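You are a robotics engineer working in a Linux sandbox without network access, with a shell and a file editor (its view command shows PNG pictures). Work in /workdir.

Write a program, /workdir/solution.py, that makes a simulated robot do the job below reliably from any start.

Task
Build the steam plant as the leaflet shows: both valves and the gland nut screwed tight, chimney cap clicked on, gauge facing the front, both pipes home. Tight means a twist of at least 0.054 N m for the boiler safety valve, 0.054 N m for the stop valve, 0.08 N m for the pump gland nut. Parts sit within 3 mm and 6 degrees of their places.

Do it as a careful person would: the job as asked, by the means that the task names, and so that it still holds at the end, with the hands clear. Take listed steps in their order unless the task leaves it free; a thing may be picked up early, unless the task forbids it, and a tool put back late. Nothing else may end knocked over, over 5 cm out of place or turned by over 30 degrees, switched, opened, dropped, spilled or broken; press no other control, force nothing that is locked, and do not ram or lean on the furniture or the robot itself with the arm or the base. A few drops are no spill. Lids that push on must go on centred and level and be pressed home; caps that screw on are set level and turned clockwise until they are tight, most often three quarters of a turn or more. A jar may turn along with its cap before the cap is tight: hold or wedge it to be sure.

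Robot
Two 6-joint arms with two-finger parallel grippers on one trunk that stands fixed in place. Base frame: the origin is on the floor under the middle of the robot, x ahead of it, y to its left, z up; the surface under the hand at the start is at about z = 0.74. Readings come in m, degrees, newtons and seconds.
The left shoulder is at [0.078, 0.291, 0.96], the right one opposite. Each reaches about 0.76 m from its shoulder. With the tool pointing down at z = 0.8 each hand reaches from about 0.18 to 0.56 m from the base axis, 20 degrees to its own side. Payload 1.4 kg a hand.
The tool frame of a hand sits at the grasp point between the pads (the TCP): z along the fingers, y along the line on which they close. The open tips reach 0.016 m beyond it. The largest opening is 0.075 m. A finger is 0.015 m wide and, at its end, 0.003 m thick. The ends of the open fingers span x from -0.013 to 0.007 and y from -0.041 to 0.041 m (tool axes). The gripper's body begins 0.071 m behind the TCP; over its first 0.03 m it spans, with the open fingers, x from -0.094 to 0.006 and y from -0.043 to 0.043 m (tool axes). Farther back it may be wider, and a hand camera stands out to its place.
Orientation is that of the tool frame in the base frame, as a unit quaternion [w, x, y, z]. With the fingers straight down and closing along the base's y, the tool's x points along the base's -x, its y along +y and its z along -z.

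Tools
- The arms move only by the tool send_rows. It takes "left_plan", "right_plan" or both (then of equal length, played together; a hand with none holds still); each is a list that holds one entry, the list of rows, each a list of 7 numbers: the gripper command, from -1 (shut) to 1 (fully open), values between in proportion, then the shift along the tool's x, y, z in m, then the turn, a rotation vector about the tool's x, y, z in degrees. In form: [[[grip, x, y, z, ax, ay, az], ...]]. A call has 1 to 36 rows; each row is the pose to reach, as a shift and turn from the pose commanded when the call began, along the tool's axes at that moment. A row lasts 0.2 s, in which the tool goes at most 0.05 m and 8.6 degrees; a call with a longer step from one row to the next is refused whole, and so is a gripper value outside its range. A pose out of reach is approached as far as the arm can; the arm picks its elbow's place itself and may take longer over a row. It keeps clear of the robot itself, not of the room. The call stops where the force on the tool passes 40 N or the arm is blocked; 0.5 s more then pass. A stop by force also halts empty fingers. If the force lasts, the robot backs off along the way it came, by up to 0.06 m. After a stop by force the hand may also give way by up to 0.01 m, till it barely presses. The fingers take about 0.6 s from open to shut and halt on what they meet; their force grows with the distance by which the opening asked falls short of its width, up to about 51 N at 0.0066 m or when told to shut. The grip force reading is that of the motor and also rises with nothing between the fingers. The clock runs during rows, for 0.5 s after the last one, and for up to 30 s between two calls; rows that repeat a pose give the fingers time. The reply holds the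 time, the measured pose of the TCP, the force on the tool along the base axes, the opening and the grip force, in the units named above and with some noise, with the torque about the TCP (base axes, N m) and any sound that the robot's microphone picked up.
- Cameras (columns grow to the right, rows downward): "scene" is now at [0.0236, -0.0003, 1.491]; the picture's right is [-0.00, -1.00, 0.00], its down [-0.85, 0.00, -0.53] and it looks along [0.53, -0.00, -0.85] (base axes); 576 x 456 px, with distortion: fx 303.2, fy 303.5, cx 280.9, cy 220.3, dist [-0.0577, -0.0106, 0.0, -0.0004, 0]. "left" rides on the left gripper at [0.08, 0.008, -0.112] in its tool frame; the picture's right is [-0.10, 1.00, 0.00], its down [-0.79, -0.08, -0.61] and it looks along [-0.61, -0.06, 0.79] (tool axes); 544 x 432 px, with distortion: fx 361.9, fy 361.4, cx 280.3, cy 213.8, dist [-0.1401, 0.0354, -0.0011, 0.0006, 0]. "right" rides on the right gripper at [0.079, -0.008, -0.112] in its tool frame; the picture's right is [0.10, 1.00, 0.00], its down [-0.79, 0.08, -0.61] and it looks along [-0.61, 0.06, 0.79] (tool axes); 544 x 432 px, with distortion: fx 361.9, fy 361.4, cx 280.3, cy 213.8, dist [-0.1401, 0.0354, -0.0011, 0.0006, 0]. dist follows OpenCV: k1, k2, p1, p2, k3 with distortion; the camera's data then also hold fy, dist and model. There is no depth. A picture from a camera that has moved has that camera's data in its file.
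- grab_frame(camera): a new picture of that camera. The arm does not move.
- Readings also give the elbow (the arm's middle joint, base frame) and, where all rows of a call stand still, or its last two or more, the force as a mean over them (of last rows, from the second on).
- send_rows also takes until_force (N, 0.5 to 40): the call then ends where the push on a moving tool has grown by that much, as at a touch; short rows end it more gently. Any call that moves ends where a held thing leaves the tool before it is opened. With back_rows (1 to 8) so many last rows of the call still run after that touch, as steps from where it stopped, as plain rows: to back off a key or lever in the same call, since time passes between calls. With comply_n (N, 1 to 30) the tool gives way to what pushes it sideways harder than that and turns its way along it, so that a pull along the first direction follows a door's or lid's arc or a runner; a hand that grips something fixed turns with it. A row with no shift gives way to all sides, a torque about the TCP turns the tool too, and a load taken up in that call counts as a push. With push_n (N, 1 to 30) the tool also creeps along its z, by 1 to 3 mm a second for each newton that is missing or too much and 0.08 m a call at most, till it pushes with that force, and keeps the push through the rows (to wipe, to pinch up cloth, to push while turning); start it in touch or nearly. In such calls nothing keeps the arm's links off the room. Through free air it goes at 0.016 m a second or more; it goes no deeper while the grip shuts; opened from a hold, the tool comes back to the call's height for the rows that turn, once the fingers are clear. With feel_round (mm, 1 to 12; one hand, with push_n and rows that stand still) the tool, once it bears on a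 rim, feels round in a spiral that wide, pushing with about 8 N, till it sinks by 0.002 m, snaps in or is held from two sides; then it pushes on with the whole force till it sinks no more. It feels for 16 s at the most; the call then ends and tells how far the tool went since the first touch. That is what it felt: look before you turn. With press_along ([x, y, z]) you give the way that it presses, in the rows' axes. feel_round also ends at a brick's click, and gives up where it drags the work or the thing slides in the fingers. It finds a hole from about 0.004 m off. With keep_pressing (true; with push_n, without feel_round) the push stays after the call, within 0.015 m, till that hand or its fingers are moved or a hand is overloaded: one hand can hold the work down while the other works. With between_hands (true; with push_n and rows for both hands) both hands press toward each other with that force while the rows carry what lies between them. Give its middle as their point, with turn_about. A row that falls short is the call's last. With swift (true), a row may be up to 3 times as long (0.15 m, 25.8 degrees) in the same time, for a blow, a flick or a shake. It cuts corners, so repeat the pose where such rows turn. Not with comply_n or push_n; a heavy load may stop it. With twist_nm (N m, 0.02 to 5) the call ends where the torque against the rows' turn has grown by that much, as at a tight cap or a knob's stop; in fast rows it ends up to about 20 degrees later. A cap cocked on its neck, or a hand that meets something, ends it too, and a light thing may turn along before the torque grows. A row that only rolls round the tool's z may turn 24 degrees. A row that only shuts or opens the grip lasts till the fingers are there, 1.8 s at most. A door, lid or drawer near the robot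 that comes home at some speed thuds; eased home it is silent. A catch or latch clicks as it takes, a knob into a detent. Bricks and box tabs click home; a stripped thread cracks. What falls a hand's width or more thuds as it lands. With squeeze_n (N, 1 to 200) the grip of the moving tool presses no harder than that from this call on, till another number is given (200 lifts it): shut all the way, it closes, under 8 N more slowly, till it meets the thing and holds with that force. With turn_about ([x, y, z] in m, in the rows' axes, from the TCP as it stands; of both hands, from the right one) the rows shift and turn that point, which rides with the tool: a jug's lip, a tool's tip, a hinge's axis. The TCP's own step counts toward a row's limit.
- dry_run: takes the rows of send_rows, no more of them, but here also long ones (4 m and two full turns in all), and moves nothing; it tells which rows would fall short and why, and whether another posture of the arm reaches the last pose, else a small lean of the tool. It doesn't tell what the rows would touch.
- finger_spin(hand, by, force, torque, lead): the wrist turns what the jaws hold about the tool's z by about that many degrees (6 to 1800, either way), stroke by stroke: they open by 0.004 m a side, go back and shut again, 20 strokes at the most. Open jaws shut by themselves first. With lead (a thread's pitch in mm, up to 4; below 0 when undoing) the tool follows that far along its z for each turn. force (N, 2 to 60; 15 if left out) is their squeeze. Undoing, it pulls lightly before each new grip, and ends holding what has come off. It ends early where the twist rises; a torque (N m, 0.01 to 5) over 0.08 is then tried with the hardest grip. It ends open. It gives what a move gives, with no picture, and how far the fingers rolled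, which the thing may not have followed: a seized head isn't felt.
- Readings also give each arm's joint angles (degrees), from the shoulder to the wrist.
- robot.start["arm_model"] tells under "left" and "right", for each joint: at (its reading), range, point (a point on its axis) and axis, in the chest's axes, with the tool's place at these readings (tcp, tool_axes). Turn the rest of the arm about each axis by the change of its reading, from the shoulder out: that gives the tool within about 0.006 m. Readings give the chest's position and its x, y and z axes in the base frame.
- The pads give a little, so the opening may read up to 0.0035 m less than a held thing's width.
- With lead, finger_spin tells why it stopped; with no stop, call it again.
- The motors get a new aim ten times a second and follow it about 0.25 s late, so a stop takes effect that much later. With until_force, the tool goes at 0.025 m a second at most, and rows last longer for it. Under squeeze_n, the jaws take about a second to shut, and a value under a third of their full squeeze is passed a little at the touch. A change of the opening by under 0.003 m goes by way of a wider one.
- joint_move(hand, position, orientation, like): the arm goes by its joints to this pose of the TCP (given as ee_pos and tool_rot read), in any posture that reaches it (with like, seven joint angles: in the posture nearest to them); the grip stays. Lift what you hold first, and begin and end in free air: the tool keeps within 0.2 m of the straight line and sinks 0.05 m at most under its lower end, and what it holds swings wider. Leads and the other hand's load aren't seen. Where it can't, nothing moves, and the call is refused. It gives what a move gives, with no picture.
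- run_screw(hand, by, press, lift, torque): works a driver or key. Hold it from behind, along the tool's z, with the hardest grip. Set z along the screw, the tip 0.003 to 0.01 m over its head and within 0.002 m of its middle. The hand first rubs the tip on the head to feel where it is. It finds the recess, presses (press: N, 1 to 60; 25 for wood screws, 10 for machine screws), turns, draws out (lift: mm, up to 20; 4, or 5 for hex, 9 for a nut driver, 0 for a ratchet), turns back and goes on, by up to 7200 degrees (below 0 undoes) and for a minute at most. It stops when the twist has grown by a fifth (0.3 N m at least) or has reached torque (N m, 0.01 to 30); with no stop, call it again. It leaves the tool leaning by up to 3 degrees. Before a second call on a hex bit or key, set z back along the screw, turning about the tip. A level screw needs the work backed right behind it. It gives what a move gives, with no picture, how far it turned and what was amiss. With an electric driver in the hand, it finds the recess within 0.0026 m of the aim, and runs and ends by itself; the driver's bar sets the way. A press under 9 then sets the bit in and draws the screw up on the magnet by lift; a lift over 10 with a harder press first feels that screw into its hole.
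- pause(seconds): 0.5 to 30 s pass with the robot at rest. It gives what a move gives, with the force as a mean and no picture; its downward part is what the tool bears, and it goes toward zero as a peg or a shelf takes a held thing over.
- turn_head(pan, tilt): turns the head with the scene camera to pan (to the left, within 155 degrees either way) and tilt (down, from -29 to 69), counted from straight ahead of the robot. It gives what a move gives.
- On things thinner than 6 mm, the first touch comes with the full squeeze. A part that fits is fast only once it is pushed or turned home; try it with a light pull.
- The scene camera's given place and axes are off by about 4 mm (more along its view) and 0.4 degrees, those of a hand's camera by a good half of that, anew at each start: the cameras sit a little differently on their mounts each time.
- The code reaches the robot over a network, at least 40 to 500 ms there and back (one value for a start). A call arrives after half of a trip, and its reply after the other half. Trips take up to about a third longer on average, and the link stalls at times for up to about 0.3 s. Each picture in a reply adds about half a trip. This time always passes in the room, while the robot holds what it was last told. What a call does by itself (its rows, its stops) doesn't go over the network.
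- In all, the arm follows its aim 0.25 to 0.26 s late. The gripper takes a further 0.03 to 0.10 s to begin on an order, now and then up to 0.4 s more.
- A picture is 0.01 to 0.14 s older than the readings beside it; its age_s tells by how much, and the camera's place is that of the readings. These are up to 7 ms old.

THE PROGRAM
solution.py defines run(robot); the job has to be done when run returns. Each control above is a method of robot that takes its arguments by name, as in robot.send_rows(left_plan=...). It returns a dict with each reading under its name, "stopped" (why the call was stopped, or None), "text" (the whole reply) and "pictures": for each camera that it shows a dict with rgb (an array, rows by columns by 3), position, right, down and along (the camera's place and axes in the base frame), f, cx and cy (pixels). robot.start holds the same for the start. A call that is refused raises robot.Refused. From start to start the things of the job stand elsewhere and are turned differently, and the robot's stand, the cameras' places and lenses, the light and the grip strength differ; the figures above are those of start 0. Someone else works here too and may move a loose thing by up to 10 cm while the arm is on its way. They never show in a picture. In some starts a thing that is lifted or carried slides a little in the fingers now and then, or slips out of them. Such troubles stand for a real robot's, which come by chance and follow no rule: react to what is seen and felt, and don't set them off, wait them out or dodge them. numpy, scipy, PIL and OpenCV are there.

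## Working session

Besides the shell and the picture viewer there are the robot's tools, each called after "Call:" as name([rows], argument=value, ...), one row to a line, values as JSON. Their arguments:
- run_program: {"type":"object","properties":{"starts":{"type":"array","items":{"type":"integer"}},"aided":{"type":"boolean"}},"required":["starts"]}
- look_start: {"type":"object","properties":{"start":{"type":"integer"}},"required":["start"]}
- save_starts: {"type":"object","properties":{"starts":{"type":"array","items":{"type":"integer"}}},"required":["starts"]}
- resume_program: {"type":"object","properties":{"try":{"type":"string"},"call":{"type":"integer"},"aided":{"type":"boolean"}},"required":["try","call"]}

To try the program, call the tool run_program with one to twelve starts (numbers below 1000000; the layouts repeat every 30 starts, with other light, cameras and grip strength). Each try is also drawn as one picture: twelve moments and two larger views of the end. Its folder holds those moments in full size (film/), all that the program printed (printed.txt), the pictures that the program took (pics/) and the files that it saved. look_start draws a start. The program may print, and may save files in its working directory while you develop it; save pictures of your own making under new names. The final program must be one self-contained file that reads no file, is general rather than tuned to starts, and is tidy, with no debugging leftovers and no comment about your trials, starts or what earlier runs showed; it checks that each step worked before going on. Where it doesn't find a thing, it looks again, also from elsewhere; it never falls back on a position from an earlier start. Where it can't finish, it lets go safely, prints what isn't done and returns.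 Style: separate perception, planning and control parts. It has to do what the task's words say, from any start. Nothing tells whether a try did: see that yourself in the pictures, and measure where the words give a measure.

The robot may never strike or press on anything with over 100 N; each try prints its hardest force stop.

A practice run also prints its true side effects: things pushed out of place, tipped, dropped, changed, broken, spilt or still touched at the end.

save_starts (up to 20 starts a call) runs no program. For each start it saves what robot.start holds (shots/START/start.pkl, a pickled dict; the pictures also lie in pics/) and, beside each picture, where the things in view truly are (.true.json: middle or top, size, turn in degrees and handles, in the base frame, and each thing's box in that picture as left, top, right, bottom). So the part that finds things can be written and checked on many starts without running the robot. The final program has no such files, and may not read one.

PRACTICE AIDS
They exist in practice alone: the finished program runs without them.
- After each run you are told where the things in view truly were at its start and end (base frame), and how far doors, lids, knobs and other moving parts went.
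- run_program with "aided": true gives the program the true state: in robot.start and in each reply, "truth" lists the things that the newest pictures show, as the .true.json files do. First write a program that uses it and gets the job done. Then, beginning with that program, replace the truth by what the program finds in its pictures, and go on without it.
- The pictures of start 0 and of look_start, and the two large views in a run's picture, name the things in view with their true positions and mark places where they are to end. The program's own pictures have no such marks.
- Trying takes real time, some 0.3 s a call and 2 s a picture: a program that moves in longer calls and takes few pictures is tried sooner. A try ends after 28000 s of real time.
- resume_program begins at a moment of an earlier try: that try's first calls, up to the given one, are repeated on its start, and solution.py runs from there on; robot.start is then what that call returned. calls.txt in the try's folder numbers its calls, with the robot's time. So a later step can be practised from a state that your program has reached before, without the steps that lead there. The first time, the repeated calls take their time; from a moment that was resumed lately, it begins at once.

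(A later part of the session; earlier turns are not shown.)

```bash
cd /workdir && cat src/28_search.py src/26_scene.py
```

```text
# =============================================================================
# Perception: finding the parts
# =============================================================================

VOXEL, LAYER, LAYERS = 4 * MM, 5 * MM, 18
LEAST_QUALITY, SURE_QUALITY = 0.55, 0.75


def shown_share(view, body, others):
    points = carry(body.world, body.shape.skin[::len(body.shape.skin) // 16])
    return view.sees(points, others).mean() if view.may_show(body) else 0.0


def best_views(views, body, others, count):
    """Views that show the body large and from different sides."""
    sights = np.array([view.world[:3, 3] - body.middle for view in views])
    worth = np.array([shown_share(view, body, others) * view.focal[0] for view in views])
    worth, chosen = worth / np.linalg.norm(sights, axis=1), []
    while len(chosen) < count and worth.max() > 0:
        chosen.append(views[worth.argmax()])
        worth *= np.minimum(angle_between(sights, sights[worth.argmax()]) / (40 * DEG), 1) ** 0.5
        worth[views.index(chosen[-1])] = 0
    return chosen


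def neighbours(body, bodies, reach=0.12):
    return [other for other in bodies if other.name != body.name
            and np.linalg.norm(other.middle - body.middle) < reach + other.shape.radius < 0.3]


def edge_support(outlines):
    outlines = list(outlines)
    return sum(o.support() * len(o) for o in outlines) / (sum(map(len, outlines)) + 10)


def loosen_on_floor(scene, body, distance, angle):
    """Rests a body on the ground and frees it to slide, turn and roll; over a step it may also lean."""
    level = np.ptp(scene.ground(carry(body.world, body.shape.hull))) < MM
    upright = level and body.local[2, 2] > np.cos(8 * DEG) and not scene.holder_under(body.local[:3, 3])
    if upright:
        body.local = pose(align(body.local[:3, 2], UP) @ body.local[:3, :3], body.local[:3, 3])
    body.local = scene.set_down(body.shape, body.local)
    axis, lean = body.local[:3, 2], 0.7 * DEG if upright else 2 * DEG if level else angle
    info = information([distance, distance, MM if level else 2 * MM], 1.0)
    info[3:, 3:] = np.linalg.inv(angle ** 2 * (np.outer(UP, UP) + np.outer(axis, axis)) + lean ** 2 * np.eye(3))
    body.loosen_about(body.middle, info)


class Judge:
    """Fits resting parts to registered views and rates the outcome by edges and colours."""

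    def __init__(self, scene, views):
        self.scene, self.views = scene, views
        self.evidence = {view: colour_evidence(view, scene) for view in views}

    def colour_match(self, body, views, others):
        """The mean evidence over what the views show of a body."""
        shape, world = body.shape, body.world
        sample = slice(None, None, len(shape.skin) // 200 + 1)
        normals = shape.skin_normal[sample] @ world[:3, :3].T
        points = carry(world, shape.skin[sample]) + 0.4 * MM * normals
        total, weights = 0.0, 1e-9
        for view in views:
            sight = view.world[:3, 3] - points
            weight = dot(normals, unit(sight)) / np.linalg.norm(sight, axis=1)
            index = np.flatnonzero(weight > 0)
            index = index[view.sees(points[index], others + [body])]
            u, v = np.int32(view.project(points[index]).T + 0.5)
            total += self.evidence[view][v, u, shape.material[sample][index]] @ weight[index]
            weights += weight[index].sum()
        return total / weights / ODDS_SCALE

    def rate(self, body, outlines, others):
        gap = abs(self.scene.set_down(body.shape, body.local) - body.local)[2, 3]
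        colours = self.colour_match(body, [outline.view for outline in outlines], others)
        body.quality = (edge_support(outlines) + 0.15 * colours - 0.02 * max(gap / MM - 2, 0)
                        + 0.04 * np.clip(body.local[2, 2] * 2, -1, 1))

    def try_pose(self, kind, place, views, others, stages, rated=None):
        """Fits a part from a first pose; the body's quality tells how good it looks in the first views."""
        body = Body(kind.name, kind.shape, place)
        for spreads in stages:
            loosen_on_floor(self.scene, body, 6 * MM, 15 * DEG)
            outlines, _ = fit([(view, body) for view in views], [body], others, spreads, rounds=3)
        self.rate(body, list(outlines.values())[:rated], others)
        return body

    def follow(self, body):
        """The part as the first view shows it, at or near the pose that it was last seen in."""
        kind, others = KINDS[body.name], neighbours(body, self.scene.bodies())

        def better(best, places, by):
            trials = [self.try_pose(kind, place, self.views, others, [(5, 2.5), (1.5, 1, 0.7)], rated=1)
                      for place in places]
            return by_quality([best] + [trial for trial in trials if not best or trial.quality > best.quality + by])[0]

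        best = better(None, [body.local], 0)
        if best.quality < 0.8:
            steps = 9 * MM * np.exp(2j * np.pi * np.arange(6) / 6)
            best = better(best, [shift(step.real, step.imag) @ body.local for step in steps]
                          + [turn(UP, yaw * DEG, body.middle) @ body.local for yaw in (20, -20, 40, -40)], 0.06)
        if abs(best.local[2, 2]) < 0.8:
            flipped = turn(UP, np.pi, best.middle) @ best.local
            best = better(best, [flipped @ shift(z=step * MM) for step in (0, 4, -4)], 0.02)
        if kind.symmetry != ROUND and (best.quality < 0.8 or abs(best.local[2, 2]) < 0.8):
            best = better(best, [best.local @ turn(UP, spin * DEG) for spin in (13, -13, 26, -26)], 0.02)
        return best

    def variants(self, kind, place):
        """Poses that are easily mistaken for this one: spun, end for end, or leaning off the board."""
        middle = carry(place, kind.shape.middle)
        spins = np.arange(0, 360 / kind.symmetry, 30) * DEG if kind.symmetry else [0]
        ends = [place] if place[2, 2] > 0.8 else [
            place, turn(UP if place[2, 2] > -0.8 else X_AXIS, np.pi, middle) @ place]
        places = [end @ turn(UP, spin) for end in ends for spin in spins]
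        inset = [self.scene.inset(middle + step * MM, self.scene.board) for step in np.eye(3)]
        if abs(inset[2]) < kind.shape.radius and place[2, 2] > 0.8:
            level = turn(unit(cross(place[:3, 2], UP)), angle_between(place[:3, 2], UP), middle) @ place
            steepest = np.arctan2(18 * MM, np.ptp(kind.shape.hull[:, 1]))
            hinge = cross(unit(np.subtract(inset, inset[2])), UP)
            places += [turn(hinge, share * steepest, middle) @ level for share in (0, 0.5, 0.9)]
        return places

    def best_of(self, kind, places):
        """The best-looking body from first poses at one site, or None if the site is hidden."""
        probe = Body(kind.name, kind.shape, places[0])
        others = neighbours(probe, self.scene.bodies())
        views = best_views(self.views, probe, others, 4)
        if not views or max(shown_share(view, probe, others) for view in views) < 0.4:
            return None
        rough = lambda starts: by_quality(
            self.try_pose(kind, place, views[:2], others, [(5, 2.5)]) for place in starts)
        firsts = rough(places)
        seconds = by_quality(rough(self.variants(kind, firsts[0].local)) + firsts[1:])
        return by_quality(self.try_pose(kind, body.local, views, others, [(3, 1.5), (1, 0.7)])
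                          for body in seconds[:3])[0]


def by_quality(bodies):
    return sorted((body for body in bodies if body), key=lambda body: -body.quality)


class Finder(Judge):
    """Searches a patch of the table for parts."""

    def __init__(self, scene, views, low, high):
        super().__init__(scene, views)
        self.grid = np.stack(np.meshgrid(*map(np.arange, low, high, [VOXEL] * 2), indexing="ij"), -1)
        self.floor = scene.ground(self.grid, ramp=30 * MM)
        self.volume = self.gather_volume()
        behind = carry(inverse(scene.leaflet.world), np.dstack([self.grid, self.floor]))
        self.taken = (behind[..., 1] > -5 * MM) & (abs(behind[..., 0]) < LEAFLET.high[0])
        self.taken |= scene.off_table(self.grid) > 10 * MM

    def gather_volume(self):
        """The views' mean evidence, by material, layer above the floor and place."""
        known = self.scene.holders + list(self.scene.parts.values())
        masks = {view: open_pixels(view, known) * self.scene.table_pixels(view) for view in self.views}
        volume = np.zeros((len(PART_MATERIALS), LAYERS) + self.floor.shape, np.float32)
        for layer in range(LAYERS):
            points = np.dstack([self.grid, self.floor + (layer + 0.5) * LAYER]).reshape(-1, 3)
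            total, weights = np.full((len(points), len(volume)), -0.5, np.float32), np.full(len(points), 0.5)
            for view in self.views:
                local = carry(inverse(view.world), points)
                index = np.flatnonzero(abs(local[:, :2]).max(1) < local[:, 2])
                pixels = view.pixels(local[index])
                inside = view.contains(pixels)
                index, (u, v) = index[inside], np.int32(pixels[inside].T + 0.5)
                weight = masks[view][v, u] * np.minimum(0.3 / local[index, 2], 1)
                total[index] += self.evidence[view][v, u] * np.float32(weight[:, None] / ODDS_SCALE)
                weights[index] += weight
            volume[:, layer] = (total.T / weights).reshape((-1,) + self.floor.shape)
        return volume

    def exclude(self, body):
        """Keeps other parts out of the room that a body takes up."""
        points = carry(body.world, body.shape.skin)
        mask = np.zeros(self.floor.shape, np.uint8)
        cells = np.int32((points[:, :2] - self.grid[0, 0]) / VOXEL + 0.5)
        cv2.fillConvexPoly(mask, cv2.convexHull(cells[:, ::-1].copy()), 1)
        self.volume[:, :, mask > 0] = np.minimum(self.volume[:, :, mask > 0], -1)

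    def colour_scores(self, shape, place):
        """The evidence for a part in this attitude at every place of the grid; all its materials count."""
        shown = np.flatnonzero(shape.skin_normal @ place[2, :3] > -0.5)
        sample = np.random.default_rng(0).choice(shown, 90)
        points, materials = carry(place, shape.skin[sample]), shape.material[sample]
        weights = np.bincount(materials)[materials] ** -0.7
        layers = np.int32(points[:, 2] / LAYER).clip(0, LAYERS - 1)
        cells, pad = np.int32(np.round(points[:, :2] / VOXEL)), 20
        rows, columns = self.floor.shape
        score = np.zeros((rows + 2 * pad, columns + 2 * pad), np.float32)
        for material, layer, (i, j), weight in zip(materials, layers, pad - cells, weights / weights.sum()):
            score[i:i + rows, j:j + columns] += (self.volume[material, layer] + 2) * np.float32(weight)
        return score[pad:-pad, pad:-pad] - 2

    def sites(self, kind):
        """Likely poses of a part, grouped by place, the best first."""
        attitudes = [place for rest in resting_poses(kind) for place in turned_poses(kind, rest, 20 * DEG)]
        found = []
        for place in attitudes:
            score = self.colour_scores(kind.shape, place) - 9 * self.taken + 0.15 * place[2, 2]
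            for _ in range(8):
                i, j = np.unravel_index(score.argmax(), score.shape)
                found.append((score[i, j], shift(*self.grid[i, j], self.floor[i, j]) @ place))
                score[max(i - 6, 0):i + 7, max(j - 6, 0):j + 7] = -9
        sites = []
        for score, place in sorted(found, key=lambda entry: -entry[0]):
            middle = carry(place, kind.shape.middle)
            site = next((site for site in sites if np.linalg.norm(site[0] - middle) < 25 * MM), None)
            if site is None and score > -1.2:
                sites.append((middle, [place]))
            elif site is not None and len(site[1]) < 8:
                site[1].append(place)
        return [places for _, places in sites[:16]]

    def find(self, kind):
        """The best-looking pose of a part, or None if nothing looks like it."""
        sites = self.sites(kind)
        if kind.name in HOLDERS_ON_BOARD:
            sites.insert(1, [self.scene.in_holder(kind.name)])
        found = []
        for count, places in enumerate(sites, 1):
            found = by_quality(found + [self.best_of(kind, places)])
            if found and found[0].quality > max(1.05 - 0.07 * count, SURE_QUALITY):
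                break
        return found[0] if found and found[0].quality > LEAST_QUALITY else None

# =============================================================================
# Perception: the scene
# =============================================================================

TABLE_HEIGHT = 0.74
BOARD_TOP = TABLE_HEIGHT + 9 * MM
BOARD, BEDPLATE, LEAFLET = board_shape(), bedplate_shape(), leaflet_shape()
HOLDER, CUP = holder_shape(), cup_shape()
BEDPLATE_ON_BOARD = shift(0.3 * MM, 35.5 * MM, 9 * MM)
LEAFLET_BY_BOARD = shift(y=0.23)
HOLDERS_ON_BOARD = {"gauge": [(-64.6, -99.6)], "wide pipe": [(-8.7, -99.8), (39.4, -99.8)],
                    "narrow pipe": [(93.4, -99.8), (127.5, -99.8)], "safety valve": [(-200, -30.5)],
                    "ram": [(190.5, 115.3)]}


def find_bedplate(view):
    """The pose of the red patch that is most like the bedplate in size."""
    red, green, blue = np.moveaxis(np.float32(view.image), 2, 0)
    mask = np.uint8((red > 1.9 * green) & (red > 1.6 * blue) & (red > 30))
    mask = cv2.morphologyEx(mask, cv2.MORPH_OPEN, np.ones((3, 3)))
    size, level = (BEDPLATE.high - BEDPLATE.low)[:2], BOARD_TOP + 7 * MM
    best, least = None, 0.08
    for contour in cv2.findContours(mask, cv2.RETR_EXTERNAL, cv2.CHAIN_APPROX_NONE)[0]:
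        corners = np.float32(view.on_level(contour[:, 0], level)[:, :2])
        centre, sides, angle = cv2.minAreaRect(corners)
        miss = abs(np.sort(sides)[::-1] - size).sum()
        if miss < least:
            yaw = (angle * DEG + (np.pi / 2 if sides[0] < sides[1] else 0)) % np.pi - np.pi
            best, least = pose(rotation(UP * yaw), (*centre, BOARD_TOP)), miss
    return best


class Scene:
    """The board with what is fixed to it, the leaflet, and the parts as last seen."""

    def __init__(self, bedplate_pose):
        self.board = Body("board", BOARD, bedplate_pose @ inverse(BEDPLATE_ON_BOARD))
        self.bedplate = Body("bedplate", BEDPLATE, BEDPLATE_ON_BOARD, self.board)
        self.leaflet = Body("leaflet", LEAFLET, LEAFLET_BY_BOARD, self.board)
        self.holders = [Body("holder", CUP if name == "ram" else HOLDER,
                             shift(x * MM, y * MM, 9 * MM), self.board)
                        for name, places in HOLDERS_ON_BOARD.items() for x, y in places]
        self.table = None
        self.parts, self.seated, self.fastened = {}, [], set()

    @classmethod
    def from_overview(cls, view):
        place = find_bedplate(view)
        if place is None:
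            return None
        scene = cls(place)
        scene.board.loosen(information([0.02, 0.02, 1e-5], [1e-5, 1e-5, 5 * DEG]))
        pairs = [(view, scene.board), (view, scene.bedplate)]
        outlines, _ = fit(pairs, [view, scene.board])
        if outlines[pairs[1]].support() < 0.4:
            return None
        scene.find_leaflet(view)
        scene.find_table(view)
        return scene

    def find_leaflet(self, view):
        """Slides the leaflet's outline over the picture, at a few headings, and fits the best."""
        trials = []
        for yaw in np.arange(-12, 13, 3) * DEG:
            self.leaflet.local = LEAFLET_BY_BOARD @ turn(UP, yaw)
            outline = Outline(view, self.leaflet)
            score = outline.slide(50, 2)
            foot = self.leaflet.world[:3, 3]
            step = view.on_level(view.project(foot) + best_shift(score), TABLE_HEIGHT)[0] - foot
            trials.append((score.max(), inverse(self.board.world) @ shift(*step) @ self.leaflet.world))
        self.leaflet.local = max(trials, key=lambda trial: trial[0])[1]
        self.leaflet.loosen(information([0.02, 0.02, 1e-5], [1e-5, 1e-5, 3 * DEG]))
        fit([(view, self.leaflet)], [self.leaflet], spreads=(3, 2, 1))
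        view.forget()

    def find_table(self, view):
        """The outline of the wooden top around the board."""
        wood = likelihood(tones(view.image) - self.mat_tone(view), *TONES[TABLE]) > 30
        wood = cv2.morphologyEx(np.uint8(wood), cv2.MORPH_OPEN, np.ones((5, 5)))
        places = [carry(self.board.world, BOARD.hull * 1.2)]
        for contour in cv2.findContours(wood, cv2.RETR_EXTERNAL, cv2.CHAIN_APPROX_SIMPLE)[0]:
            rim = view.on_level(contour[:, 0], TABLE_HEIGHT)
            if self.inset(rim, self.board).max() > -0.05:
                places.append(rim)
        self.table = ConvexHull(np.vstack(places)[:, :2]).equations

    def off_table(self, places):
        """How far beyond the table's rim the places lie."""
        return (places[..., :2] @ self.table[:, :2].T + self.table[:, 2]).max(-1)

    def table_pixels(self, view):
        """The mask of pixels that have the table behind them."""
        pixels = np.stack(np.meshgrid(*(np.arange(4, size, 8) for size in view.size)), -1)
        mask = self.off_table(view.on_level(pixels.reshape(-1, 2), TABLE_HEIGHT)) < 0
        return cv2.resize(np.uint8(mask.reshape(pixels.shape[:2])), tuple(view.size))

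    def mat_tone(self, view):
        """The board's colour in a picture, by which the other colours are judged."""
        spots = carry(self.board.world, BOARD.skin[BOARD.skin_normal[:, 2] > 0.9])
        spots = spots[view.sees(spots, [self.bedplate])]
        if len(spots) < 15:
            return tones(USUAL_MAT)
        return tones(np.median(view.sample(view.project(spots)[None])[0], 0))

    def ground(self, places, ramp=1e-4):
        """The height of the table, the board or the bedplate under places."""
        height = np.full(places.shape[:-1], TABLE_HEIGHT)
        for body, thickness in (self.board, 9 * MM), (self.bedplate, 8 * MM):
            height += thickness * np.clip(0.5 + self.inset(places, body) / ramp, 0, 1)
        return height

    def in_holder(self, name):
        """The pose of a part that stands in the holder made for it."""
        middle = np.mean(HOLDERS_ON_BOARD[name], 0) * MM
        return self.board.world @ shift(*middle, 12 * MM)

    def base_of(self, kind):
        return self.bedplate if kind.base == "bedplate" else self.parts[kind.base]

    def seat_of(self, kind):
        return self.base_of(kind).world @ kind.seat_pose

    def seat_like(self, kind, place):
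        """Of the poses that put a part on its seat, the one nearest to a place."""
        seat = self.seat_of(kind)
        if kind.symmetry == ROUND:
            return spun_like(seat, place)
        return max((seat @ twin for twin in kind.twins), key=lambda twin: twin[:3, 0] @ place[:3, 0])

    def near_seat(self, body):
        kind = KINDS[body.name]
        if kind.base in KINDS and not self.is_seated(KINDS[kind.base]):
            return False
        offset = (body.world - self.seat_of(kind))[:3, 3]
        return np.hypot(*offset[:2]) < 10 * MM and offset[2] > -5 * MM

    def is_captive(self, body):
        """Whether a part may have caught on its thread or catch, and must not be lifted."""
        kind = KINDS[body.name]
        return (kind.is_fastener and body.parent is None and self.near_seat(body) and body.world[2, 2] > 0.99
                and (body.world - self.seat_of(kind))[2, 3] < (kind.entry - 1.5) * MM)

    def is_fast(self, kind):
        return not kind.is_fastener or kind.name in self.fastened

    def is_seated(self, kind):
        return self.parts.get(kind.name) in self.seated

    def attach(self, kind):
        """Notes that a part is on its seat."""
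        body = self.parts[kind.name]
        body.parent, body.local = self.base_of(kind), kind.seat_pose
        self.seated.append(body)

    def detach(self, body):
        """Notes that a part stands where it is by itself."""
        body.local, body.parent = body.world, None
        if body in self.seated:
            self.seated.remove(body)

    def foreseen(self, kind):
        """The scene as it will be when a part's turn comes."""
        scene = copy.copy(self)
        scene.parts, scene.seated = {name: copy.copy(body) for name, body in self.parts.items()}, []
        for earlier in itertools.takewhile(lambda other: other is not kind, KINDS.values()):
            scene.parts[earlier.name] = Body(earlier.name, earlier.shape, np.eye(4))
            scene.attach(earlier)
        return scene

    def holder_under(self, point):
        return next((holder for holder in self.holders
                     if np.linalg.norm((point - holder.middle)[:2]) < 7 * MM), None)

    def lift_for(self, body):
        """How far a part must rise to come free of where it rests."""
        if self.near_seat(body):
            return 15 * MM + KINDS[body.name].rim
        points = carry(body.world, body.shape.hull)
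        holder = self.holder_under(points[points[:, 2].argmin()])
        return 15 * MM + (holder.shape.high[2] if holder else 0)

    def set_down(self, shape, place):
        """A pose raised or lowered till the part rests on the ground or in a holder."""
        points = carry(place, shape.skin if place[2, 2] < 0.999 else shape.hull)
        lowest = points[points[:, 2].argmin()]
        if self.holder_under(lowest):
            return shift(z=BOARD_TOP + 3 * MM - lowest[2]) @ place
        return shift(z=(self.ground(points) - points[:, 2]).max()) @ place

    @staticmethod
    def inset(places, body):
        """How far inside a plate's rim the places lie."""
        local = (places[..., :2] - body.world[:2, 3]) @ body.world[:2, :2]
        return (body.shape.high[:2] - abs(local)).min(-1)

    @property
    def fixtures(self):
        return [self.board, self.bedplate] + self.holders

    def bodies(self, without=()):
        return [body for body in self.fixtures + list(self.parts.values()) if body not in without]

    def landmarks(self, view):
        return [(view, body) for body in self.fixtures + self.seated if view.may_show(body)]

    def register(self, view):
        """Finds the camera's true pose from the landmarks. Returns whether they bear it out."""
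        pairs, others = self.landmarks(view), self.bodies()
        before = np.linalg.inv(view.info)
        doubt = view.focal[0] * np.sqrt(np.diag(before)[[3, 4]].max() + np.diag(before)[:2].max() / 0.1)
        if doubt > 3:
            self.aim_roughly(view, pairs, int(min(4 * doubt, MAP_MARGIN)))
        spreads = (6, 4, 2, 1, 0.7) if doubt > 3 else (2.5, 1, 0.7)
        outlines, (after,) = fit(pairs, [view], others, spreads)
        counts = np.array([len(outline) for outline in outlines.values()])
        correction = twist_between(view.prior, view.local)
        good = (counts.sum() > 60 and correction @ view.info @ correction < 45
                and np.average([o.support() for o in outlines.values()], weights=counts) > 0.4)
        if good:
            view.learn(before, correction, after)
            view.loosen(np.linalg.inv(after))
        else:
            view.local = view.prior.copy()
        return good

    def aim_roughly(self, view, pairs, reach):
        """Turns the camera by the shift of the picture that best lays the edges onto it."""
        outlines = [Outline(*pair, self.bodies(), spacing=3) for pair in pairs]
        scores = [outline.slide(reach, 3) for outline in outlines if len(outline)]
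        if scores:
            right, down = best_shift(sum(scores)) / view.focal
            view.local = view.local @ pose(rotation([down, -right, 0]))
        view.forget()
```

```bash
cd /workdir && cat src/30_arm.py src/36_sight.py src/16_kinds.py; cat dev/harness.py; cat dev/lq.sh dev/pb.sh dev/ed.py
```

```text
# =============================================================================
# Planning: the model of an arm
# =============================================================================

JOINT_AXES = (2, 1, 1, 1, 0, 2)
LINKS = np.array([(20, 0, 0), (0, 0, 264), (245, 0, 60), (0, 0, -74), (0, 0, 0),
                  (-44, 0, -166.3)]) * MM
FLIP = np.diag([-1.0, 1.0, -1.0])
UPPER_ARM, FOREARM = np.linalg.norm(LINKS[1]), np.linalg.norm(LINKS[2])
FOREARM_SLANT = np.arctan2(LINKS[2, 0], LINKS[2, 2])
MASSES = (0, 1.47, 1.0, 0, 0.85, 0.9)
MASS_SHARES = (0, 0.5, 0.5, 0, 0, 0.4)
COMPLIANCE = np.array([0, 0.04, 0.02, 0.34, 1.33, 0]) * DEG
LEAST_ELBOW_BEND = 16 * DEG

# The errors of an arm: its stand (6), its joints' zeros (6) and its camera's mount (6).
STAND, ZEROS, MOUNT = slice(0, 6), slice(6, 12), slice(12, 18)
ERROR_MEAN = np.r_[0, 0, 0, 0, -0.95 * DEG, 0, np.zeros(6), 0, 0, 0, -0.3 * DEG, 0, 0]
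ERROR_SPREAD = np.r_[np.array([9, 6, 5]) * MM, np.array([0.3, 0.5, 0.4]) * DEG,
                     np.array([0.4, 0.4, 0.6, 2.3, 2.3, 2.6]) * DEG,
                     np.full(3, 2.5 * MM), np.full(3, 0.25 * DEG)]


def axis_rotations(axis, angles):
    out = np.zeros(np.shape(angles) + (3, 3))
    i, j = (axis + 1) % 3, (axis + 2) % 3
    out[..., axis, axis] = 1
    out[..., i, i] = out[..., j, j] = np.cos(angles)
    out[..., j, i] = np.sin(angles)
    out[..., i, j] = -out[..., j, i]
    return out


def forward(base, angles):
    """The tool's poses, the joints' places (the TCP last) and their axes, for joint angles."""
    angles = np.asarray(angles)
    rot = np.broadcast_to(base[:3, :3], angles.shape[:-1] + (3, 3))
    places, axes = [np.broadcast_to(base[:3, 3], angles.shape[:-1] + (3,))], []
    for joint, (axis, link) in enumerate(zip(JOINT_AXES, LINKS)):
        axes.append(rot[..., axis])
        rot = rot @ axis_rotations(axis, angles[..., joint])
        places.append(places[-1] + rot @ link)
    tool = np.zeros(angles.shape[:-1] + (4, 4))
    tool[..., :3, :3], tool[..., :3, 3], tool[..., 3, 3] = rot @ FLIP, places[-1], 1
    return tool, np.stack(places, -2), np.stack(axes, -2)


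def backward(base, tools):
    """The elbow-up joint angles for tool poses; beyond reach the elbow is straight."""
    local = inverse(base) @ tools
    rot = local[..., :3, :3] @ FLIP
    wrist = local[..., :3, 3] - rot @ LINKS[5]
    yaw = np.arctan2(wrist[..., 1], wrist[..., 0])
    rot = axis_rotations(2, -yaw) @ rot
    lean = np.arctan2(rot[..., 0, 2], rot[..., 2, 2])
    out = np.hypot(wrist[..., 0], wrist[..., 1]) - LINKS[3, 2] * np.sin(lean) - LINKS[0, 0]
    up = wrist[..., 2] - LINKS[3, 2] * np.cos(lean)
    bend = np.arccos(np.clip((out ** 2 + up ** 2 - UPPER_ARM ** 2 - FOREARM ** 2)
                             / (2 * UPPER_ARM * FOREARM), -1, 1))
    shoulder = np.arctan2(out, up) - np.arctan2(FOREARM * np.sin(bend),
                                                UPPER_ARM + FOREARM * np.cos(bend))
    elbow = bend - FOREARM_SLANT
    return np.stack([yaw, shoulder, elbow, lean - shoulder - elbow,
                     -np.arcsin(np.clip(rot[..., 1, 2], -1, 1)),
                     np.arctan2(rot[..., 1, 0], rot[..., 1, 1])], -1)


def sag(angles):
    """How far the weight of the arm bends each joint past its motor."""
    _, places, axes = forward(np.eye(4), angles)
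    centres = places[..., :-1, :] + np.diff(places, axis=-2) * np.array(MASS_SHARES)[:, None]
    weights = 9.81 * np.array(MASSES)[:, None]
    moment = np.cumsum((centres * weights)[..., ::-1, :], -2)[..., ::-1, :]
    lever = moment - places[..., :-1, :] * np.cumsum(weights[::-1], 0)[::-1]
    return COMPLIANCE * dot(cross(lever, -UP), axes)


def quaternion_pose(position, quaternion):
    return pose(Rotation.from_quat(np.roll(quaternion, -1)).as_matrix(), position)


def camera_pose(picture):
    axes = np.array([picture["right"], picture["down"], picture["along"]]).T
    return pose(Rotation.from_matrix(axes).as_matrix(), picture["position"])


class ArmModel:
    """An arm as its motors read it, and the estimate of how the true arm differs from that."""

    def __init__(self, side, start):
        self.side = side
        model = start["arm_model"][side]
        chest = camera_pose(dict(zip(("right", "down", "along"), start["chest axes"]),
                                 position=start["chest position"]))
        self.base = chest @ shift(*model["point"][0][:2], model["point"][1][2])
        ends = [self.angles(readings) for readings in np.transpose(model["range"])]
        self.low, self.high = np.minimum(*ends), np.maximum(*ends)
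        self.low[2] = LEAST_ELBOW_BEND - FOREARM_SLANT
        self.mount = inverse(self.read_pose(start)) @ camera_pose(start["pictures"][side])
        self.error, self.covariance = ERROR_MEAN.copy(), np.diag(ERROR_SPREAD ** 2)

    def angles(self, readings):
        sign = 1 if self.side == "left" else -1
        return ((np.delete(readings, 2) - [0, 0, 90, 90, 90, 0]) * [-sign, 1, 1, 1, sign, sign]) * DEG

    def read_pose(self, reply):
        return quaternion_pose(reply[self.side + "_ee_pos"], reply[self.side + "_tool_rot"])

    def read_angles(self, reply):
        """The joint angles, refined by the more finely rounded tool position."""
        angles = self.angles(reply[self.side + "_joint angles"])
        tool, places, axes = forward(self.base, angles)
        lever = cross(axes, places[-1] - places[:-1]).T
        miss = reply[self.side + "_ee_pos"] - tool[:3, 3]
        return angles + lever.T @ np.linalg.solve(lever @ lever.T + 0.005 * np.eye(3), miss)

    def chain(self, angles, error=None):
        error = self.error if error is None else error
        return forward(self.base @ twist_to_pose(error[STAND]), angles + error[ZEROS] + sag(angles))

    def tool(self, angles):
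        """The true pose of the tool at these motor angles."""
        return self.chain(angles)[0]

    def solve(self, tools, exact=True):
        """The motor angles that truly bring the tool to these poses."""
        angles = backward(self.base @ twist_to_pose(self.error[STAND]), tools)
        return angles - self.error[ZEROS] - (sag(angles) if exact else 0)

    def leeway(self, angles):
        """The distance to the nearest joint limit; below zero a pose is out of reach."""
        low = self.low - self.error[ZEROS] * [0, 0, 1, 0, 0, 0]
        return np.minimum(angles - low, self.high - angles).min(-1)

    def camera_mount(self, error=None):
        return self.mount @ twist_to_pose((self.error if error is None else error)[MOUNT])

    def camera(self, angles, error=None):
        return self.chain(angles, error)[0] @ self.camera_mount(error)

    def expect(self, predict):
        """A pose that depends on the errors, its derivative by them and its covariance."""
        centre, step = predict(self.error), 1e-5
        jacobian = np.transpose([twist_between(centre, predict(self.error + step * one)) / step
                                 for one in np.eye(len(self.error))])
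        return centre, jacobian, jacobian @ self.covariance @ jacobian.T

    def learn(self, jacobian, spread, correction, remaining):
        """Takes in a pose that a fit moved by correction, from covariance spread to remaining."""
        gain = self.covariance @ jacobian.T @ np.linalg.inv(spread)
        self.error = self.error + gain @ correction
        self.covariance = self.covariance - gain @ (spread - remaining) @ gain.T

# =============================================================================
# Planning: where to look from
# =============================================================================

LINK = Shape(20 * MM, 20 * MM).rod(WHITE, 42, -40, 300).done()
SIGHT = unit([0, -0.14, 1])
GAZES = np.array([tool_rotation(*np.array(angles) * DEG) for angles in itertools.product(
    range(-60, 61, 15), range(-20, 71, 10), range(-90, 91, 30))])
DISTANCES = (0.19, 0.22, 0.26, 0.31, 0.38, 0.46)


def gripper_bodies(tool, opening):
    bodies = [Body("palm", PALM, np.eye(4), tool)]
    for side in (1, -1):
        place = shift(y=side * opening / 2)
        bodies += [Body("finger", FINGERS[side], place, tool),
                   Body("slider", SLIDERS[side], place, tool)]
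    return bodies


def arm_bodies(model, angles, opening):
    """The gripper, its camera and the long links."""
    tool, places, _ = model.chain(angles)
    links = [Body("link", LINK, pose(basis(b - a), a)) for a, b in zip(places[1:3], places[2:4])]
    return gripper_bodies(Frame(tool), opening) + links + [Body("camera", CAMERA, tool @ model.mount)]


def viewpoints(model, target):
    """Motor angles and camera poses from which a hand's camera looks at a point."""
    rots = rotation(UP * heading(target - model.base[:3, 3])) @ GAZES
    tools = np.tile(np.eye(4), (len(DISTANCES), len(rots), 1, 1))
    tools[..., :3, :3] = rots
    tools[..., :3, 3] = [target - rots @ carry(model.mount, SIGHT * distance) for distance in DISTANCES]
    tools = tools.reshape(-1, 4, 4)
    return model.solve(tools), tools


def plan_view(space, hand, marks, hiding, other_model, other_path, eyes=(), slope=30 * DEG):
    """Motor angles for a hand to see the marks from, across the other eyes' sight, or None."""
    model, target = hand.model, marks.mean(0)
    angles, tools = viewpoints(model, target)
    sights = (tools @ model.mount)[:, :3, 3] - target
    cost = (0.5 * posture_cost(model, angles, tools) + 12 * np.linalg.norm(sights, axis=1)
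            + ((np.arcsin(unit(sights)[:, 2]) - slope) / (25 * DEG)) ** 2
            + 0.3 * abs(angles - hand.angles).max(1))
    for eye in eyes:
        cost += 0.6 / (np.sin(angle_between(sights, eye - target)) ** 2 + 0.02)
    order = np.argsort(cost)[:np.isfinite(cost).sum()]
    for other_angles in other_path:
        order = order[arm_gap(model, angles[order], other_model, other_angles) > ARM_GAP + 10 * MM]
    order = order[space.forearm_gap(model, angles[order]) > 15 * MM][:900]
    order = order[space.room(tools[order], gripper_cloud(model, WIDEST)) > 11 * MM]
    best, least = None, np.inf
    for i in order[:60]:
        if cost[i] < least:
            camera = Camera(hand.optics, tools[i] @ model.mount)
            seen = camera.sees(marks, hiding + gripper_bodies(Frame(tools[i]), WIDEST)).mean()
            if seen > 0.2 and cost[i] + 6 * (1 - seen) < least:
                best, least = angles[i], cost[i] + 6 * (1 - seen)
    return best

# =============================================================================
# The plant: its parts, where they sit and where they may be gripped
# =============================================================================

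ROUND = 0


@dataclass
class Grip:
    """A section that the jaws may close on, across its axis (mm, degrees).

    Its middle lies at front along the tool's x and at depth along its z. A spin of 0 closes
    along the part's y, one of 90 along its x; without spins, any will do."""
    at: tuple
    width: float
    depth: float
    spins: tuple = None
    axis: tuple = (0, 0, 1)
    cost: float = 0.0
    front: float = -2.0


@dataclass
class Kind:
    """A part: it sits on its base at seat, and is engaged over the last entry mm of its way down.

    It is pressed home with so many newtons, or screwed down by thread mm to a twist in N m. In a
    well that many mm deep the jaws let go shy mm above the seat, and open by only play mm."""
    name: str
    shape: Shape
    symmetry: int
    base: str
    seat: tuple
    entry: float
    grips: list
    stands: bool = True
    press: float = 5.0
    clicks: bool = False
    thread: float = 0.0
    twist: float = 0.0
    well: float = 0.0
    shy: float = 0.0
    play: float = 6.0

    @property
    def seat_pose(self):
        return pose(at=np.array(self.seat) * MM)

    @property
    def rim(self):
        """The height over the seat from which the part is free to move aside."""
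        return max(self.entry, self.well) * MM

    @property
    def is_fastener(self):
        return self.clicks or self.thread > 0

    @property
    def twins(self):
        """The turns about its own axis that leave the part looking the same."""
        count = self.symmetry or 1
        return [turn(UP, 2 * np.pi * i / count) for i in range(count)]


ACROSS_X, ACROSS_Y = (90, 270), (0, 180)


def pipe_grips(half_span, top):
    return [Grip((0, 0, top - 2.9), 5.8, 6, axis=(1, 0, 0)),
            Grip((0, 0, top - 20), 2 * half_span + 5.8, 6, ACROSS_X, cost=0.5)]


KINDS = {kind.name: kind for kind in [
    Kind("burner", burner_shape(), ROUND, "bedplate", (-95.2, 0, 8), 7,
         [Grip((0, 0, 12.5), 33.8, 10)]),
    Kind("firebox", firebox_shape(), 2, "bedplate", (-95.2, 0, 8), 7,
         [Grip((0, 0, 30), 56.4, 3)]),
    Kind("boiler", boiler_shape(), 1, "firebox", (0, 0, 45.1), 6.9,
         [Grip((0, 0, 68), 56.2, 2), Grip((0, 0, 46), 56.2, 2)]),
    Kind("safety valve", safety_valve_shape(), ROUND, "boiler", (-19.4, 0, 90.8), 5.6,
         [Grip((0, 0, 23), 15.6, 9)], stands=False, thread=3, twist=0.054),
    Kind("stop valve", stop_valve_shape(), ROUND, "boiler", (19.6, 0, 89.9), 7.2,
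         [Grip((0, 0, 25.5), 15.6, 9)], thread=3, twist=0.054),
    Kind("gauge", gauge_shape(), 1, "boiler", (0, -36.8, 67.4), 9.7,
         [Grip((0, 0, 39.4), 31, 7, ACROSS_X), Grip((0, 0, 42), 13.5, 7, ACROSS_Y),
          Grip((0, 0, 39.4), 31, 10, axis=(0, 1, 0), cost=1.5), Grip((0, 0, 15), 11.6, 10, cost=2.5)],
         stands=False),
    Kind("chimney", chimney_shape(), ROUND, "boiler", (0, 0, 87.6), 12.2,
         [Grip((0, 0, 56), 18.2, 6)]),
    Kind("cap", cap_shape(), ROUND, "chimney", (0, 0, 66.9), 7.6,
         [Grip((0, 0, 12), 27.8, 10)], press=12, clicks=True),
    Kind("tank", tank_shape(), 1, "bedplate", (98.3, 0, 8), 7,
         [Grip((0, 0, 42), 49.6, 3), Grip((-7.4, 0, 42), 64.4, 3, ACROSS_X, cost=0.5)]),
    Kind("pump", pump_shape(), 2, "bedplate", (11.1, 0, 8), 7,
         [Grip((0, 0, 48), 53.4, 3, ACROSS_X), Grip((0, 0, 54), 18.8, 5, ACROSS_Y),
          Grip((20, 0, 52), 13.4, 10, cost=2.5), Grip((-20, 0, 52), 13.4, 10, cost=2.5)]),
    Kind("strainer", strainer_shape(), ROUND, "tank", (0, 0, 4), 12,
         [Grip((0, 0, 37), 18, 11), Grip((0, 0, 37), 18, 12, cost=1.0, front=2), Grip((0, 0, 26), 18, 6)],
         well=54, shy=8, play=1.8),
    Kind("gland nut", nut_shape(), ROUND, "pump", (0, 0, 65.8), 6.6,
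         [Grip((0, 0, 12), 23.4, 10)], thread=3, twist=0.08),
    Kind("lid", lid_shape(), ROUND, "tank", (0, 0, 51.3), 6.9,
         [Grip((0, 0, 25), 13.8, 11)]),
    Kind("ram", ram_shape(), ROUND, "pump", (0, 0, 30), 51.6,
         [Grip((0, 0, 76), 22.2, 8), Grip((0, 0, 56), 9.6, 10, cost=1.0)], stands=False),
    Kind("wide pipe", wide_pipe_shape(), 2, "bedplate", (-33.1, 0, 61), 8.7,
         pipe_grips(24.1, 59.7), stands=False),
    Kind("narrow pipe", narrow_pipe_shape(), 2, "bedplate", (48.25, 0, 60.5), 9,
         pipe_grips(17, 47.6), stands=False),
]}


def resting_poses(kind):
    """The ways the part may rest on a level floor at the origin, upright first."""
    shape = kind.shape
    centre = shape.skin.mean(0)
    hull = ConvexHull(shape.hull - centre)
    normals, heights = hull.equations[:, :3], -hull.equations[:, 3]
    around = np.arange(8) * np.pi / 4
    nudges = unit(np.c_[0.15 * np.cos(around), 0.15 * np.sin(around), np.ones(8)])
    downs = [-UP]
    for down in normals[np.argsort(heights)]:
        if kind.symmetry == ROUND:
            down = np.array([np.hypot(*down[:2]), 0, down[2]])
        if max(carry(twin, down) @ other for other in downs for twin in kind.twins) < 0.93:
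            lifts = (hull.points @ basis(down) @ np.vstack([UP, nudges]).T).max(0)
            if lifts[1:].min() > lifts[0] - 0.06 * MM:
                downs.append(down)
    poses = []
    for down in downs:
        rot = align(down, -UP)
        poses.append(pose(rot, np.r_[-(rot @ shape.middle)[:2], -(shape.hull @ rot[2]).min()]))
    return poses


def turned_poses(kind, rest, step):
    """A resting pose at all headings that differ."""
    order = 1 if abs(rest[2, 2]) < 0.99 else kind.symmetry
    headings = np.arange(0, 2 * np.pi / order - 1e-6, step) if order else [0]
    return [turn(UP, angle) @ rest for angle in headings]
"""dev harness: logging, checkpoints, annotated crops"""
import re,os,sys,time,pickle,glob,traceback
os.environ['OPENBLAS_NUM_THREADS']='1'
from viz import *
import S
TN={v.replace('_',' ').replace('nut','gland nut'):k for k,v in NAMES.items()}
class Dev:
    def __init__(s,robot,n=0):
        s._r=robot; s.start=robot.start; s.Refused=robot.Refused; s.n=n; s.truth={}; s.f=open('log.txt','w'); s.T=None; s.ims=[]; s.t0=time.time(); s.sim=0; s.wait=0; s.pics=0
        os.makedirs('m',exist_ok=True); s._up(robot.start); G['dev']=s
    def _up(s,r):
        for t in r.get('truth',[]): s.truth[t['name']]=t
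    def log(s,*a): print(re.sub(' +',' ',' '.join(map(str,(f'[{s.n}]',*a,G.pop('looks',''))))).replace('[ ','[').replace(' ]',']'),file=s.f,flush=True)
    def __getattr__(s,name):
        if name.startswith('_'): raise AttributeError(name)
        def f(**k):
            t=time.time(); r=getattr(s._r,name)(**k); s.wait+=time.time()-t; s._up(r); s.n+=1; s.sim=r.get('t',s.sim); s.pics+=name=='grab_frame'
            if name!='grab_frame':
                extra=[l for l in r['text'].split('\n') if not l.startswith(('stops so far','t:','left_','right_','chest','head pan','left joints','right joints'))]
                if extra: s.log('TEXT',extra)
            return r
        return f
    def stats(s): return f'calls {s.n} pics {s.pics} sim {s.sim:.0f}s real {time.time()-s.t0:.0f}s waiting {s.wait:.0f}s cpu {time.process_time():.0f}s'
    def checkpoint(s,B,**k):
        r=B.rig.robot; B.rig.robot=None; pickle.dump((B,k),open(f'm/ck{s.n}.pkl','wb')); B.rig.robot=r
    def flush(s,tag):
        if s.ims: cv2.imwrite(f'm/{tag}.jpg',sheet(s.ims,min(6,len(s.ims)))); s.ims=[]
G={}
def resume(robot,folder,n):
    B,k=pickle.load(open(f'/workdir/runs/{folder}/m/ck{n}.pkl','rb')); B.rig.robot=Dev(robot,n); G.update(k); G['scene']=B.scene; return B
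def log(*a): G['dev'].log(*a)
def crop_view(v,body,extra=(),label='',size=260):
    sc=G['scene']; outs=[Outline(v,b,sc.bodies(),spacing=3) for b in (body,*extra)]
    G['dev'].ims.append(draw(v,outs,body.middle,body.shape.radius*1.2+.012,size,label=f"{G['dev'].n} {label}"))
def wrap_method(cls,name,after=None,before=None):
    old=getattr(cls,name)
    def f(self,*a,**k):
        if before: before(self,*a,**k)
        try: r=old(self,*a,**k)
        except Trouble as e:
            log('TROUBLE in',name,e); raise
        if after: after(self,r,*a,**k)
        return r
    setattr(cls,name,f)
_read=Hand.read
def read(h,reply):
    h.force=np.array(reply.get(h.side+'_mean force',reply[h.side+'_contact_force'])); h.torque=np.array(reply[h.side+'_torque']); _read(h,reply)
Hand.read=read
def state(h):
    T=G.get('T'); o=f'{h.side[0]} gap {h.opening*1e3:.1f} F{h.force.round(0)} '
    if T is not None and T.hand is h:
        if h.load:
            g=T.target; w=h.load.world
            o+=f' off{((w-g)[:3,3]*1e3).round(1)} rot{(rotation_vector(w[:3,:3]@g[:3,:3].T)/DEG).round(1)}'
        else: o+=f' tcp-part{((h.pose-T.respin(T.body.world,h.pose@inverse(T.leg.pick))@T.leg.pick)[:3,3]*1e3).round(1)}'
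    return o
wrap_method(Hand,'send',lambda h,r,aims,*a,**k: log(len(aims),state(h)))
def _t(T,r,*a,**k):
    G['T']=T; G['scene']=T.scene; z=(T.station.place@T.leg.put)[:3,2]; y=(T.body.world@T.leg.pick)[:3,2]
    log('=== LEG',T.kind.name,T.hand.side,'final' if T.station.final else T.station.place[:3,3],f'pick {np.arccos(-y[2])/DEG:.0f}@{heading(y)/DEG:.0f} put {np.arccos(-z[2])/DEG:.0f}@{heading(z)/DEG:.0f} width {T.leg.width*1e3:.0f}')
wrap_method(Transfer,'__init__',_t)
_look=Watcher.look
def look(self,hand):
    G['scene']=self.scene; p=hand.pose.copy(); v=_look(self,hand); G.setdefault('views',[]).append(v); del G['views'][:-4]
    G['looks']=G.get('looks','')+(f" {hand.side[0]}{((hand.pose-p)[:3,3]*1e3).round(1)}" if abs(hand.pose-p).max()>0 else ' UNREGISTERED'); return v
Watcher.look=look
_sight=Watcher.sight
def sight(self,hand,body,*a,**k):
    p=body.middle
    try: return _sight(self,hand,body,*a,**k)
    finally: log('sight',body.name,f'q {body.quality:.2f} moved',((body.middle-p)*1e3).round(1)); crop_view(G['views'][-1],body,label=f'sight {body.quality:.2f}')
Watcher.sight=sight
_measure=Watcher.measure
def measure(self,hand,observer,base=None,*a,**k):
    b=hand.load; p=b.local.copy(); pb=base.world.copy() if base else None; vs=_measure(self,hand,observer,base,*a,**k); d=b.local@inverse(p)
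    log('measure',b.name,f'q {b.quality:.2f} in hand',(d[:3,3]*1e3).round(1),(rotation_vector(d[:3,:3])/DEG).round(1),'base',(twist_between(pb,base.world)*np.repeat([1e3,1/DEG],3)).round(1) if base else '',[round(Outline(v,base,self.scene.bodies()).support(),2) for v in vs] if base else '',state(hand),truth(b.name))
    for v in vs: crop_view(v,b,[base] if base else [],f'{b.quality:.2f}')
    return vs
Watcher.measure=measure
_fih=Watcher.find_in_hand
def find_in_hand(self,body,views,slack):
    p=body.local.copy(); _fih(self,body,views,slack); q=edge_support(Outline(v,body,self.scene.bodies()) for v in views)
    if (q<.6 or abs(p-body.local)[:3,3].max()>.004) and G.setdefault('nd',0)<12:
        G['nd']+=1; keep=[v.learn for v in views]
        for v in views: v.learn=None; v.forget()
        pickle.dump((self.scene,body,views,slack,p),open(f"m/hand{G['dev'].n}.pkl",'wb'))
        for v,l in zip(views,keep): v.learn=l
Watcher.find_in_hand=find_in_hand
def truth(name):
    t=G['dev'].truth.get(TN[name]); return t and f"TRUE {t['centre']} yaw {t['yaw']} tilt {t.get('tilt')} z {t['foot_top_z']}"
START=int(os.getcwd().split('start')[-1]) if '_start' in os.getcwd() else None
_seated=Watcher.shows_seated
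def shows_seated(self,kind,views):
    r=_seated(self,kind,views); b=self.scene.parts[kind.name]; base=self.scene.base_of(kind)
    log('CONFIRM',kind.name,r,f'q {b.quality:.2f} base q',[round(Outline(v,base,self.scene.bodies()).support(),2) for v in views],(twist_between(self.scene.seat_like(kind,b.world),b.world)*np.repeat([1e3,1/DEG],3)).round(1),truth(kind.name))
    for v in views: crop_view(v,b,[],f'confirm {b.quality:.2f}')
    return r
Watcher.shows_seated=shows_seated
_run=Transfer.run
def t_run(T):
    if G.get('B'): G['dev'].checkpoint(G['B'],T=T)
    try: _run(T)
    except Trouble as e: log('TROUBLE',e,truth(T.kind.name)); raise
    finally: G['dev'].flush(f"{G['dev'].n}_{T.kind.name.replace(' ','_')}"); log('END',G['dev'].stats())
Transfer.run=t_run
def _stroke(T,r,length,gap,force):
    h=T.hand; log(f'stroke {length/DEG:.0f} gap {gap*1e3:.2f} torque',h.torque,'lag',((h.aim-h.lead-h.angles)/DEG).round(2))
wrap_method(Transfer,'stroke',_stroke)
_send=Hand.send
def send(h,aims,*a,**k):
    q,aim=h.angles,h.aim
    try: return _send(h,aims,*a,**k)
    finally: G.setdefault('raw',[]).append((G['dev'].n,h.side,sys._getframe(1).f_code.co_name,bool(h.load),q,aim,h.lead.copy(),h.aim,h.angles,h.force,h.torque))
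Hand.send=send
wrap_method(Watcher,'find_again',lambda W,r,k: log('FOUND',k.name,W.scene.parts[k.name].middle*1e3,f'q {W.scene.parts[k.name].quality:.2f}',truth(k.name)))
def guarded(f):
    def run(robot):
        try: f(robot)
        except Exception: log(traceback.format_exc()); print(traceback.format_exc()[-600:])
        G['dev'].flush('last'); print(G['dev'].stats())
    return run

S.print=lambda *a: log('NOTE',*a)
def full(robot,names=None):
    D=Dev(robot); failed=[]
    try:
        B=Builder(Rig(D)); G['scene']=B.scene; G['B']=B
        B.watcher.find_parts(list(KINDS),B.watcher.survey())
        pickle.dump((B.scene,[h.model for h in B.rig.hands]),open(f'/tmp/scene{START%30}.pkl','wb'))
        log('NOTE found',{n:round(b.quality,2) for n,b in B.scene.parts.items() if b.quality<.75},'missing',[n for n in KINDS if n not in B.scene.parts])
        kinds=[KINDS[n] for n in names or KINDS]
        for k in kinds: B.stage(k)
        for k in kinds:
            if k.base in failed or k.name=='lid' and 'strainer' in failed or k.name=='ram' and 'gland nut' in failed: failed.append(k.name); continue
            try: B.fit(k)
            except Trouble: failed.append(k.name); B.lay_down()
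        B.finish()
    except Exception: log(traceback.format_exc()); print(traceback.format_exc()[-400:])
    D.flush('last'); D.checkpoint(B); pickle.dump(G.get('raw'),open('raw.pkl','wb')); log('NOTE failed',failed,D.stats()); print('failed',failed,D.stats())
#!/bin/bash
# lq.sh RUN from to [width]: terse log
bash /workdir/dev/lg.sh $1 $2 $3 400 | sed -e 's/ \([lr]\) gap \([0-9.]*\) F/ \1\2 F/; s/base \[[^]]*\]//; s/ z \[[^]]*\]//; s/\.\([] ]\)/\1/g; s/ the / /g; s/  */ /g' | grep -v "END calls\|NOTE trouble" | cut -c1-${4:-170}
#!/bin/bash
# pb.sh RUN...: problems only
for r in "$@"; do for d in /workdir/runs/$r; do echo "## $(basename $d): $(grep "NOTE\|TEXT\|Error" $d/log.txt | grep -v "heard: snap'\]\|found {} missing \[\]" | sed -e 's/ [lr]\[[^]]*\]//g' -e 's/NOTE //; s/trouble: //; s/the //g; s/ calls.*//; s/ *$//' | cut -c1-110 | awk '{k=$0; sub(/^\[[0-9]*\] /,"",k); if(k==p){n++}else{if(n>1)printf " x%d",n; printf "; %s",$0; n=1}; p=k}END{if(n>1)printf " x%d",n}' | cut -c1-${W:-900})"; done; done
import re
def sub(f,a,b,n=1):
    f='/workdir/src/'+f if not f.startswith('/') else f
    s=open(f).read(); assert a in s,(f,a); open(f,'w').write(s.replace(a,b,n))
def method(f,name,new,cls=None):
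    """replace (or, with an empty text, delete) a method or function"""
    f='/workdir/src/'+f; s=open(f).read(); k=s.index('class '+cls) if cls else 0
    m=re.compile(r'^( *)def %s\('%name,re.M).search(s,k); ind=len(m.group(1)); i=m.start()
    if s[:i].rstrip('\n').split('\n')[-1].strip().startswith('@'): i=s.rindex('\n',0,i-1)+1
    e=re.compile(r'\n\n+(?= {0,%d}\S)'%ind).search(s,m.end()); j=e.start() if e else len(s.rstrip('\n'))
    new=new.strip('\n')
    s=s[:i]+new+s[j:] if new else s[:i].rstrip('\n')+s[j:]
    open(f,'w').write(s)
```

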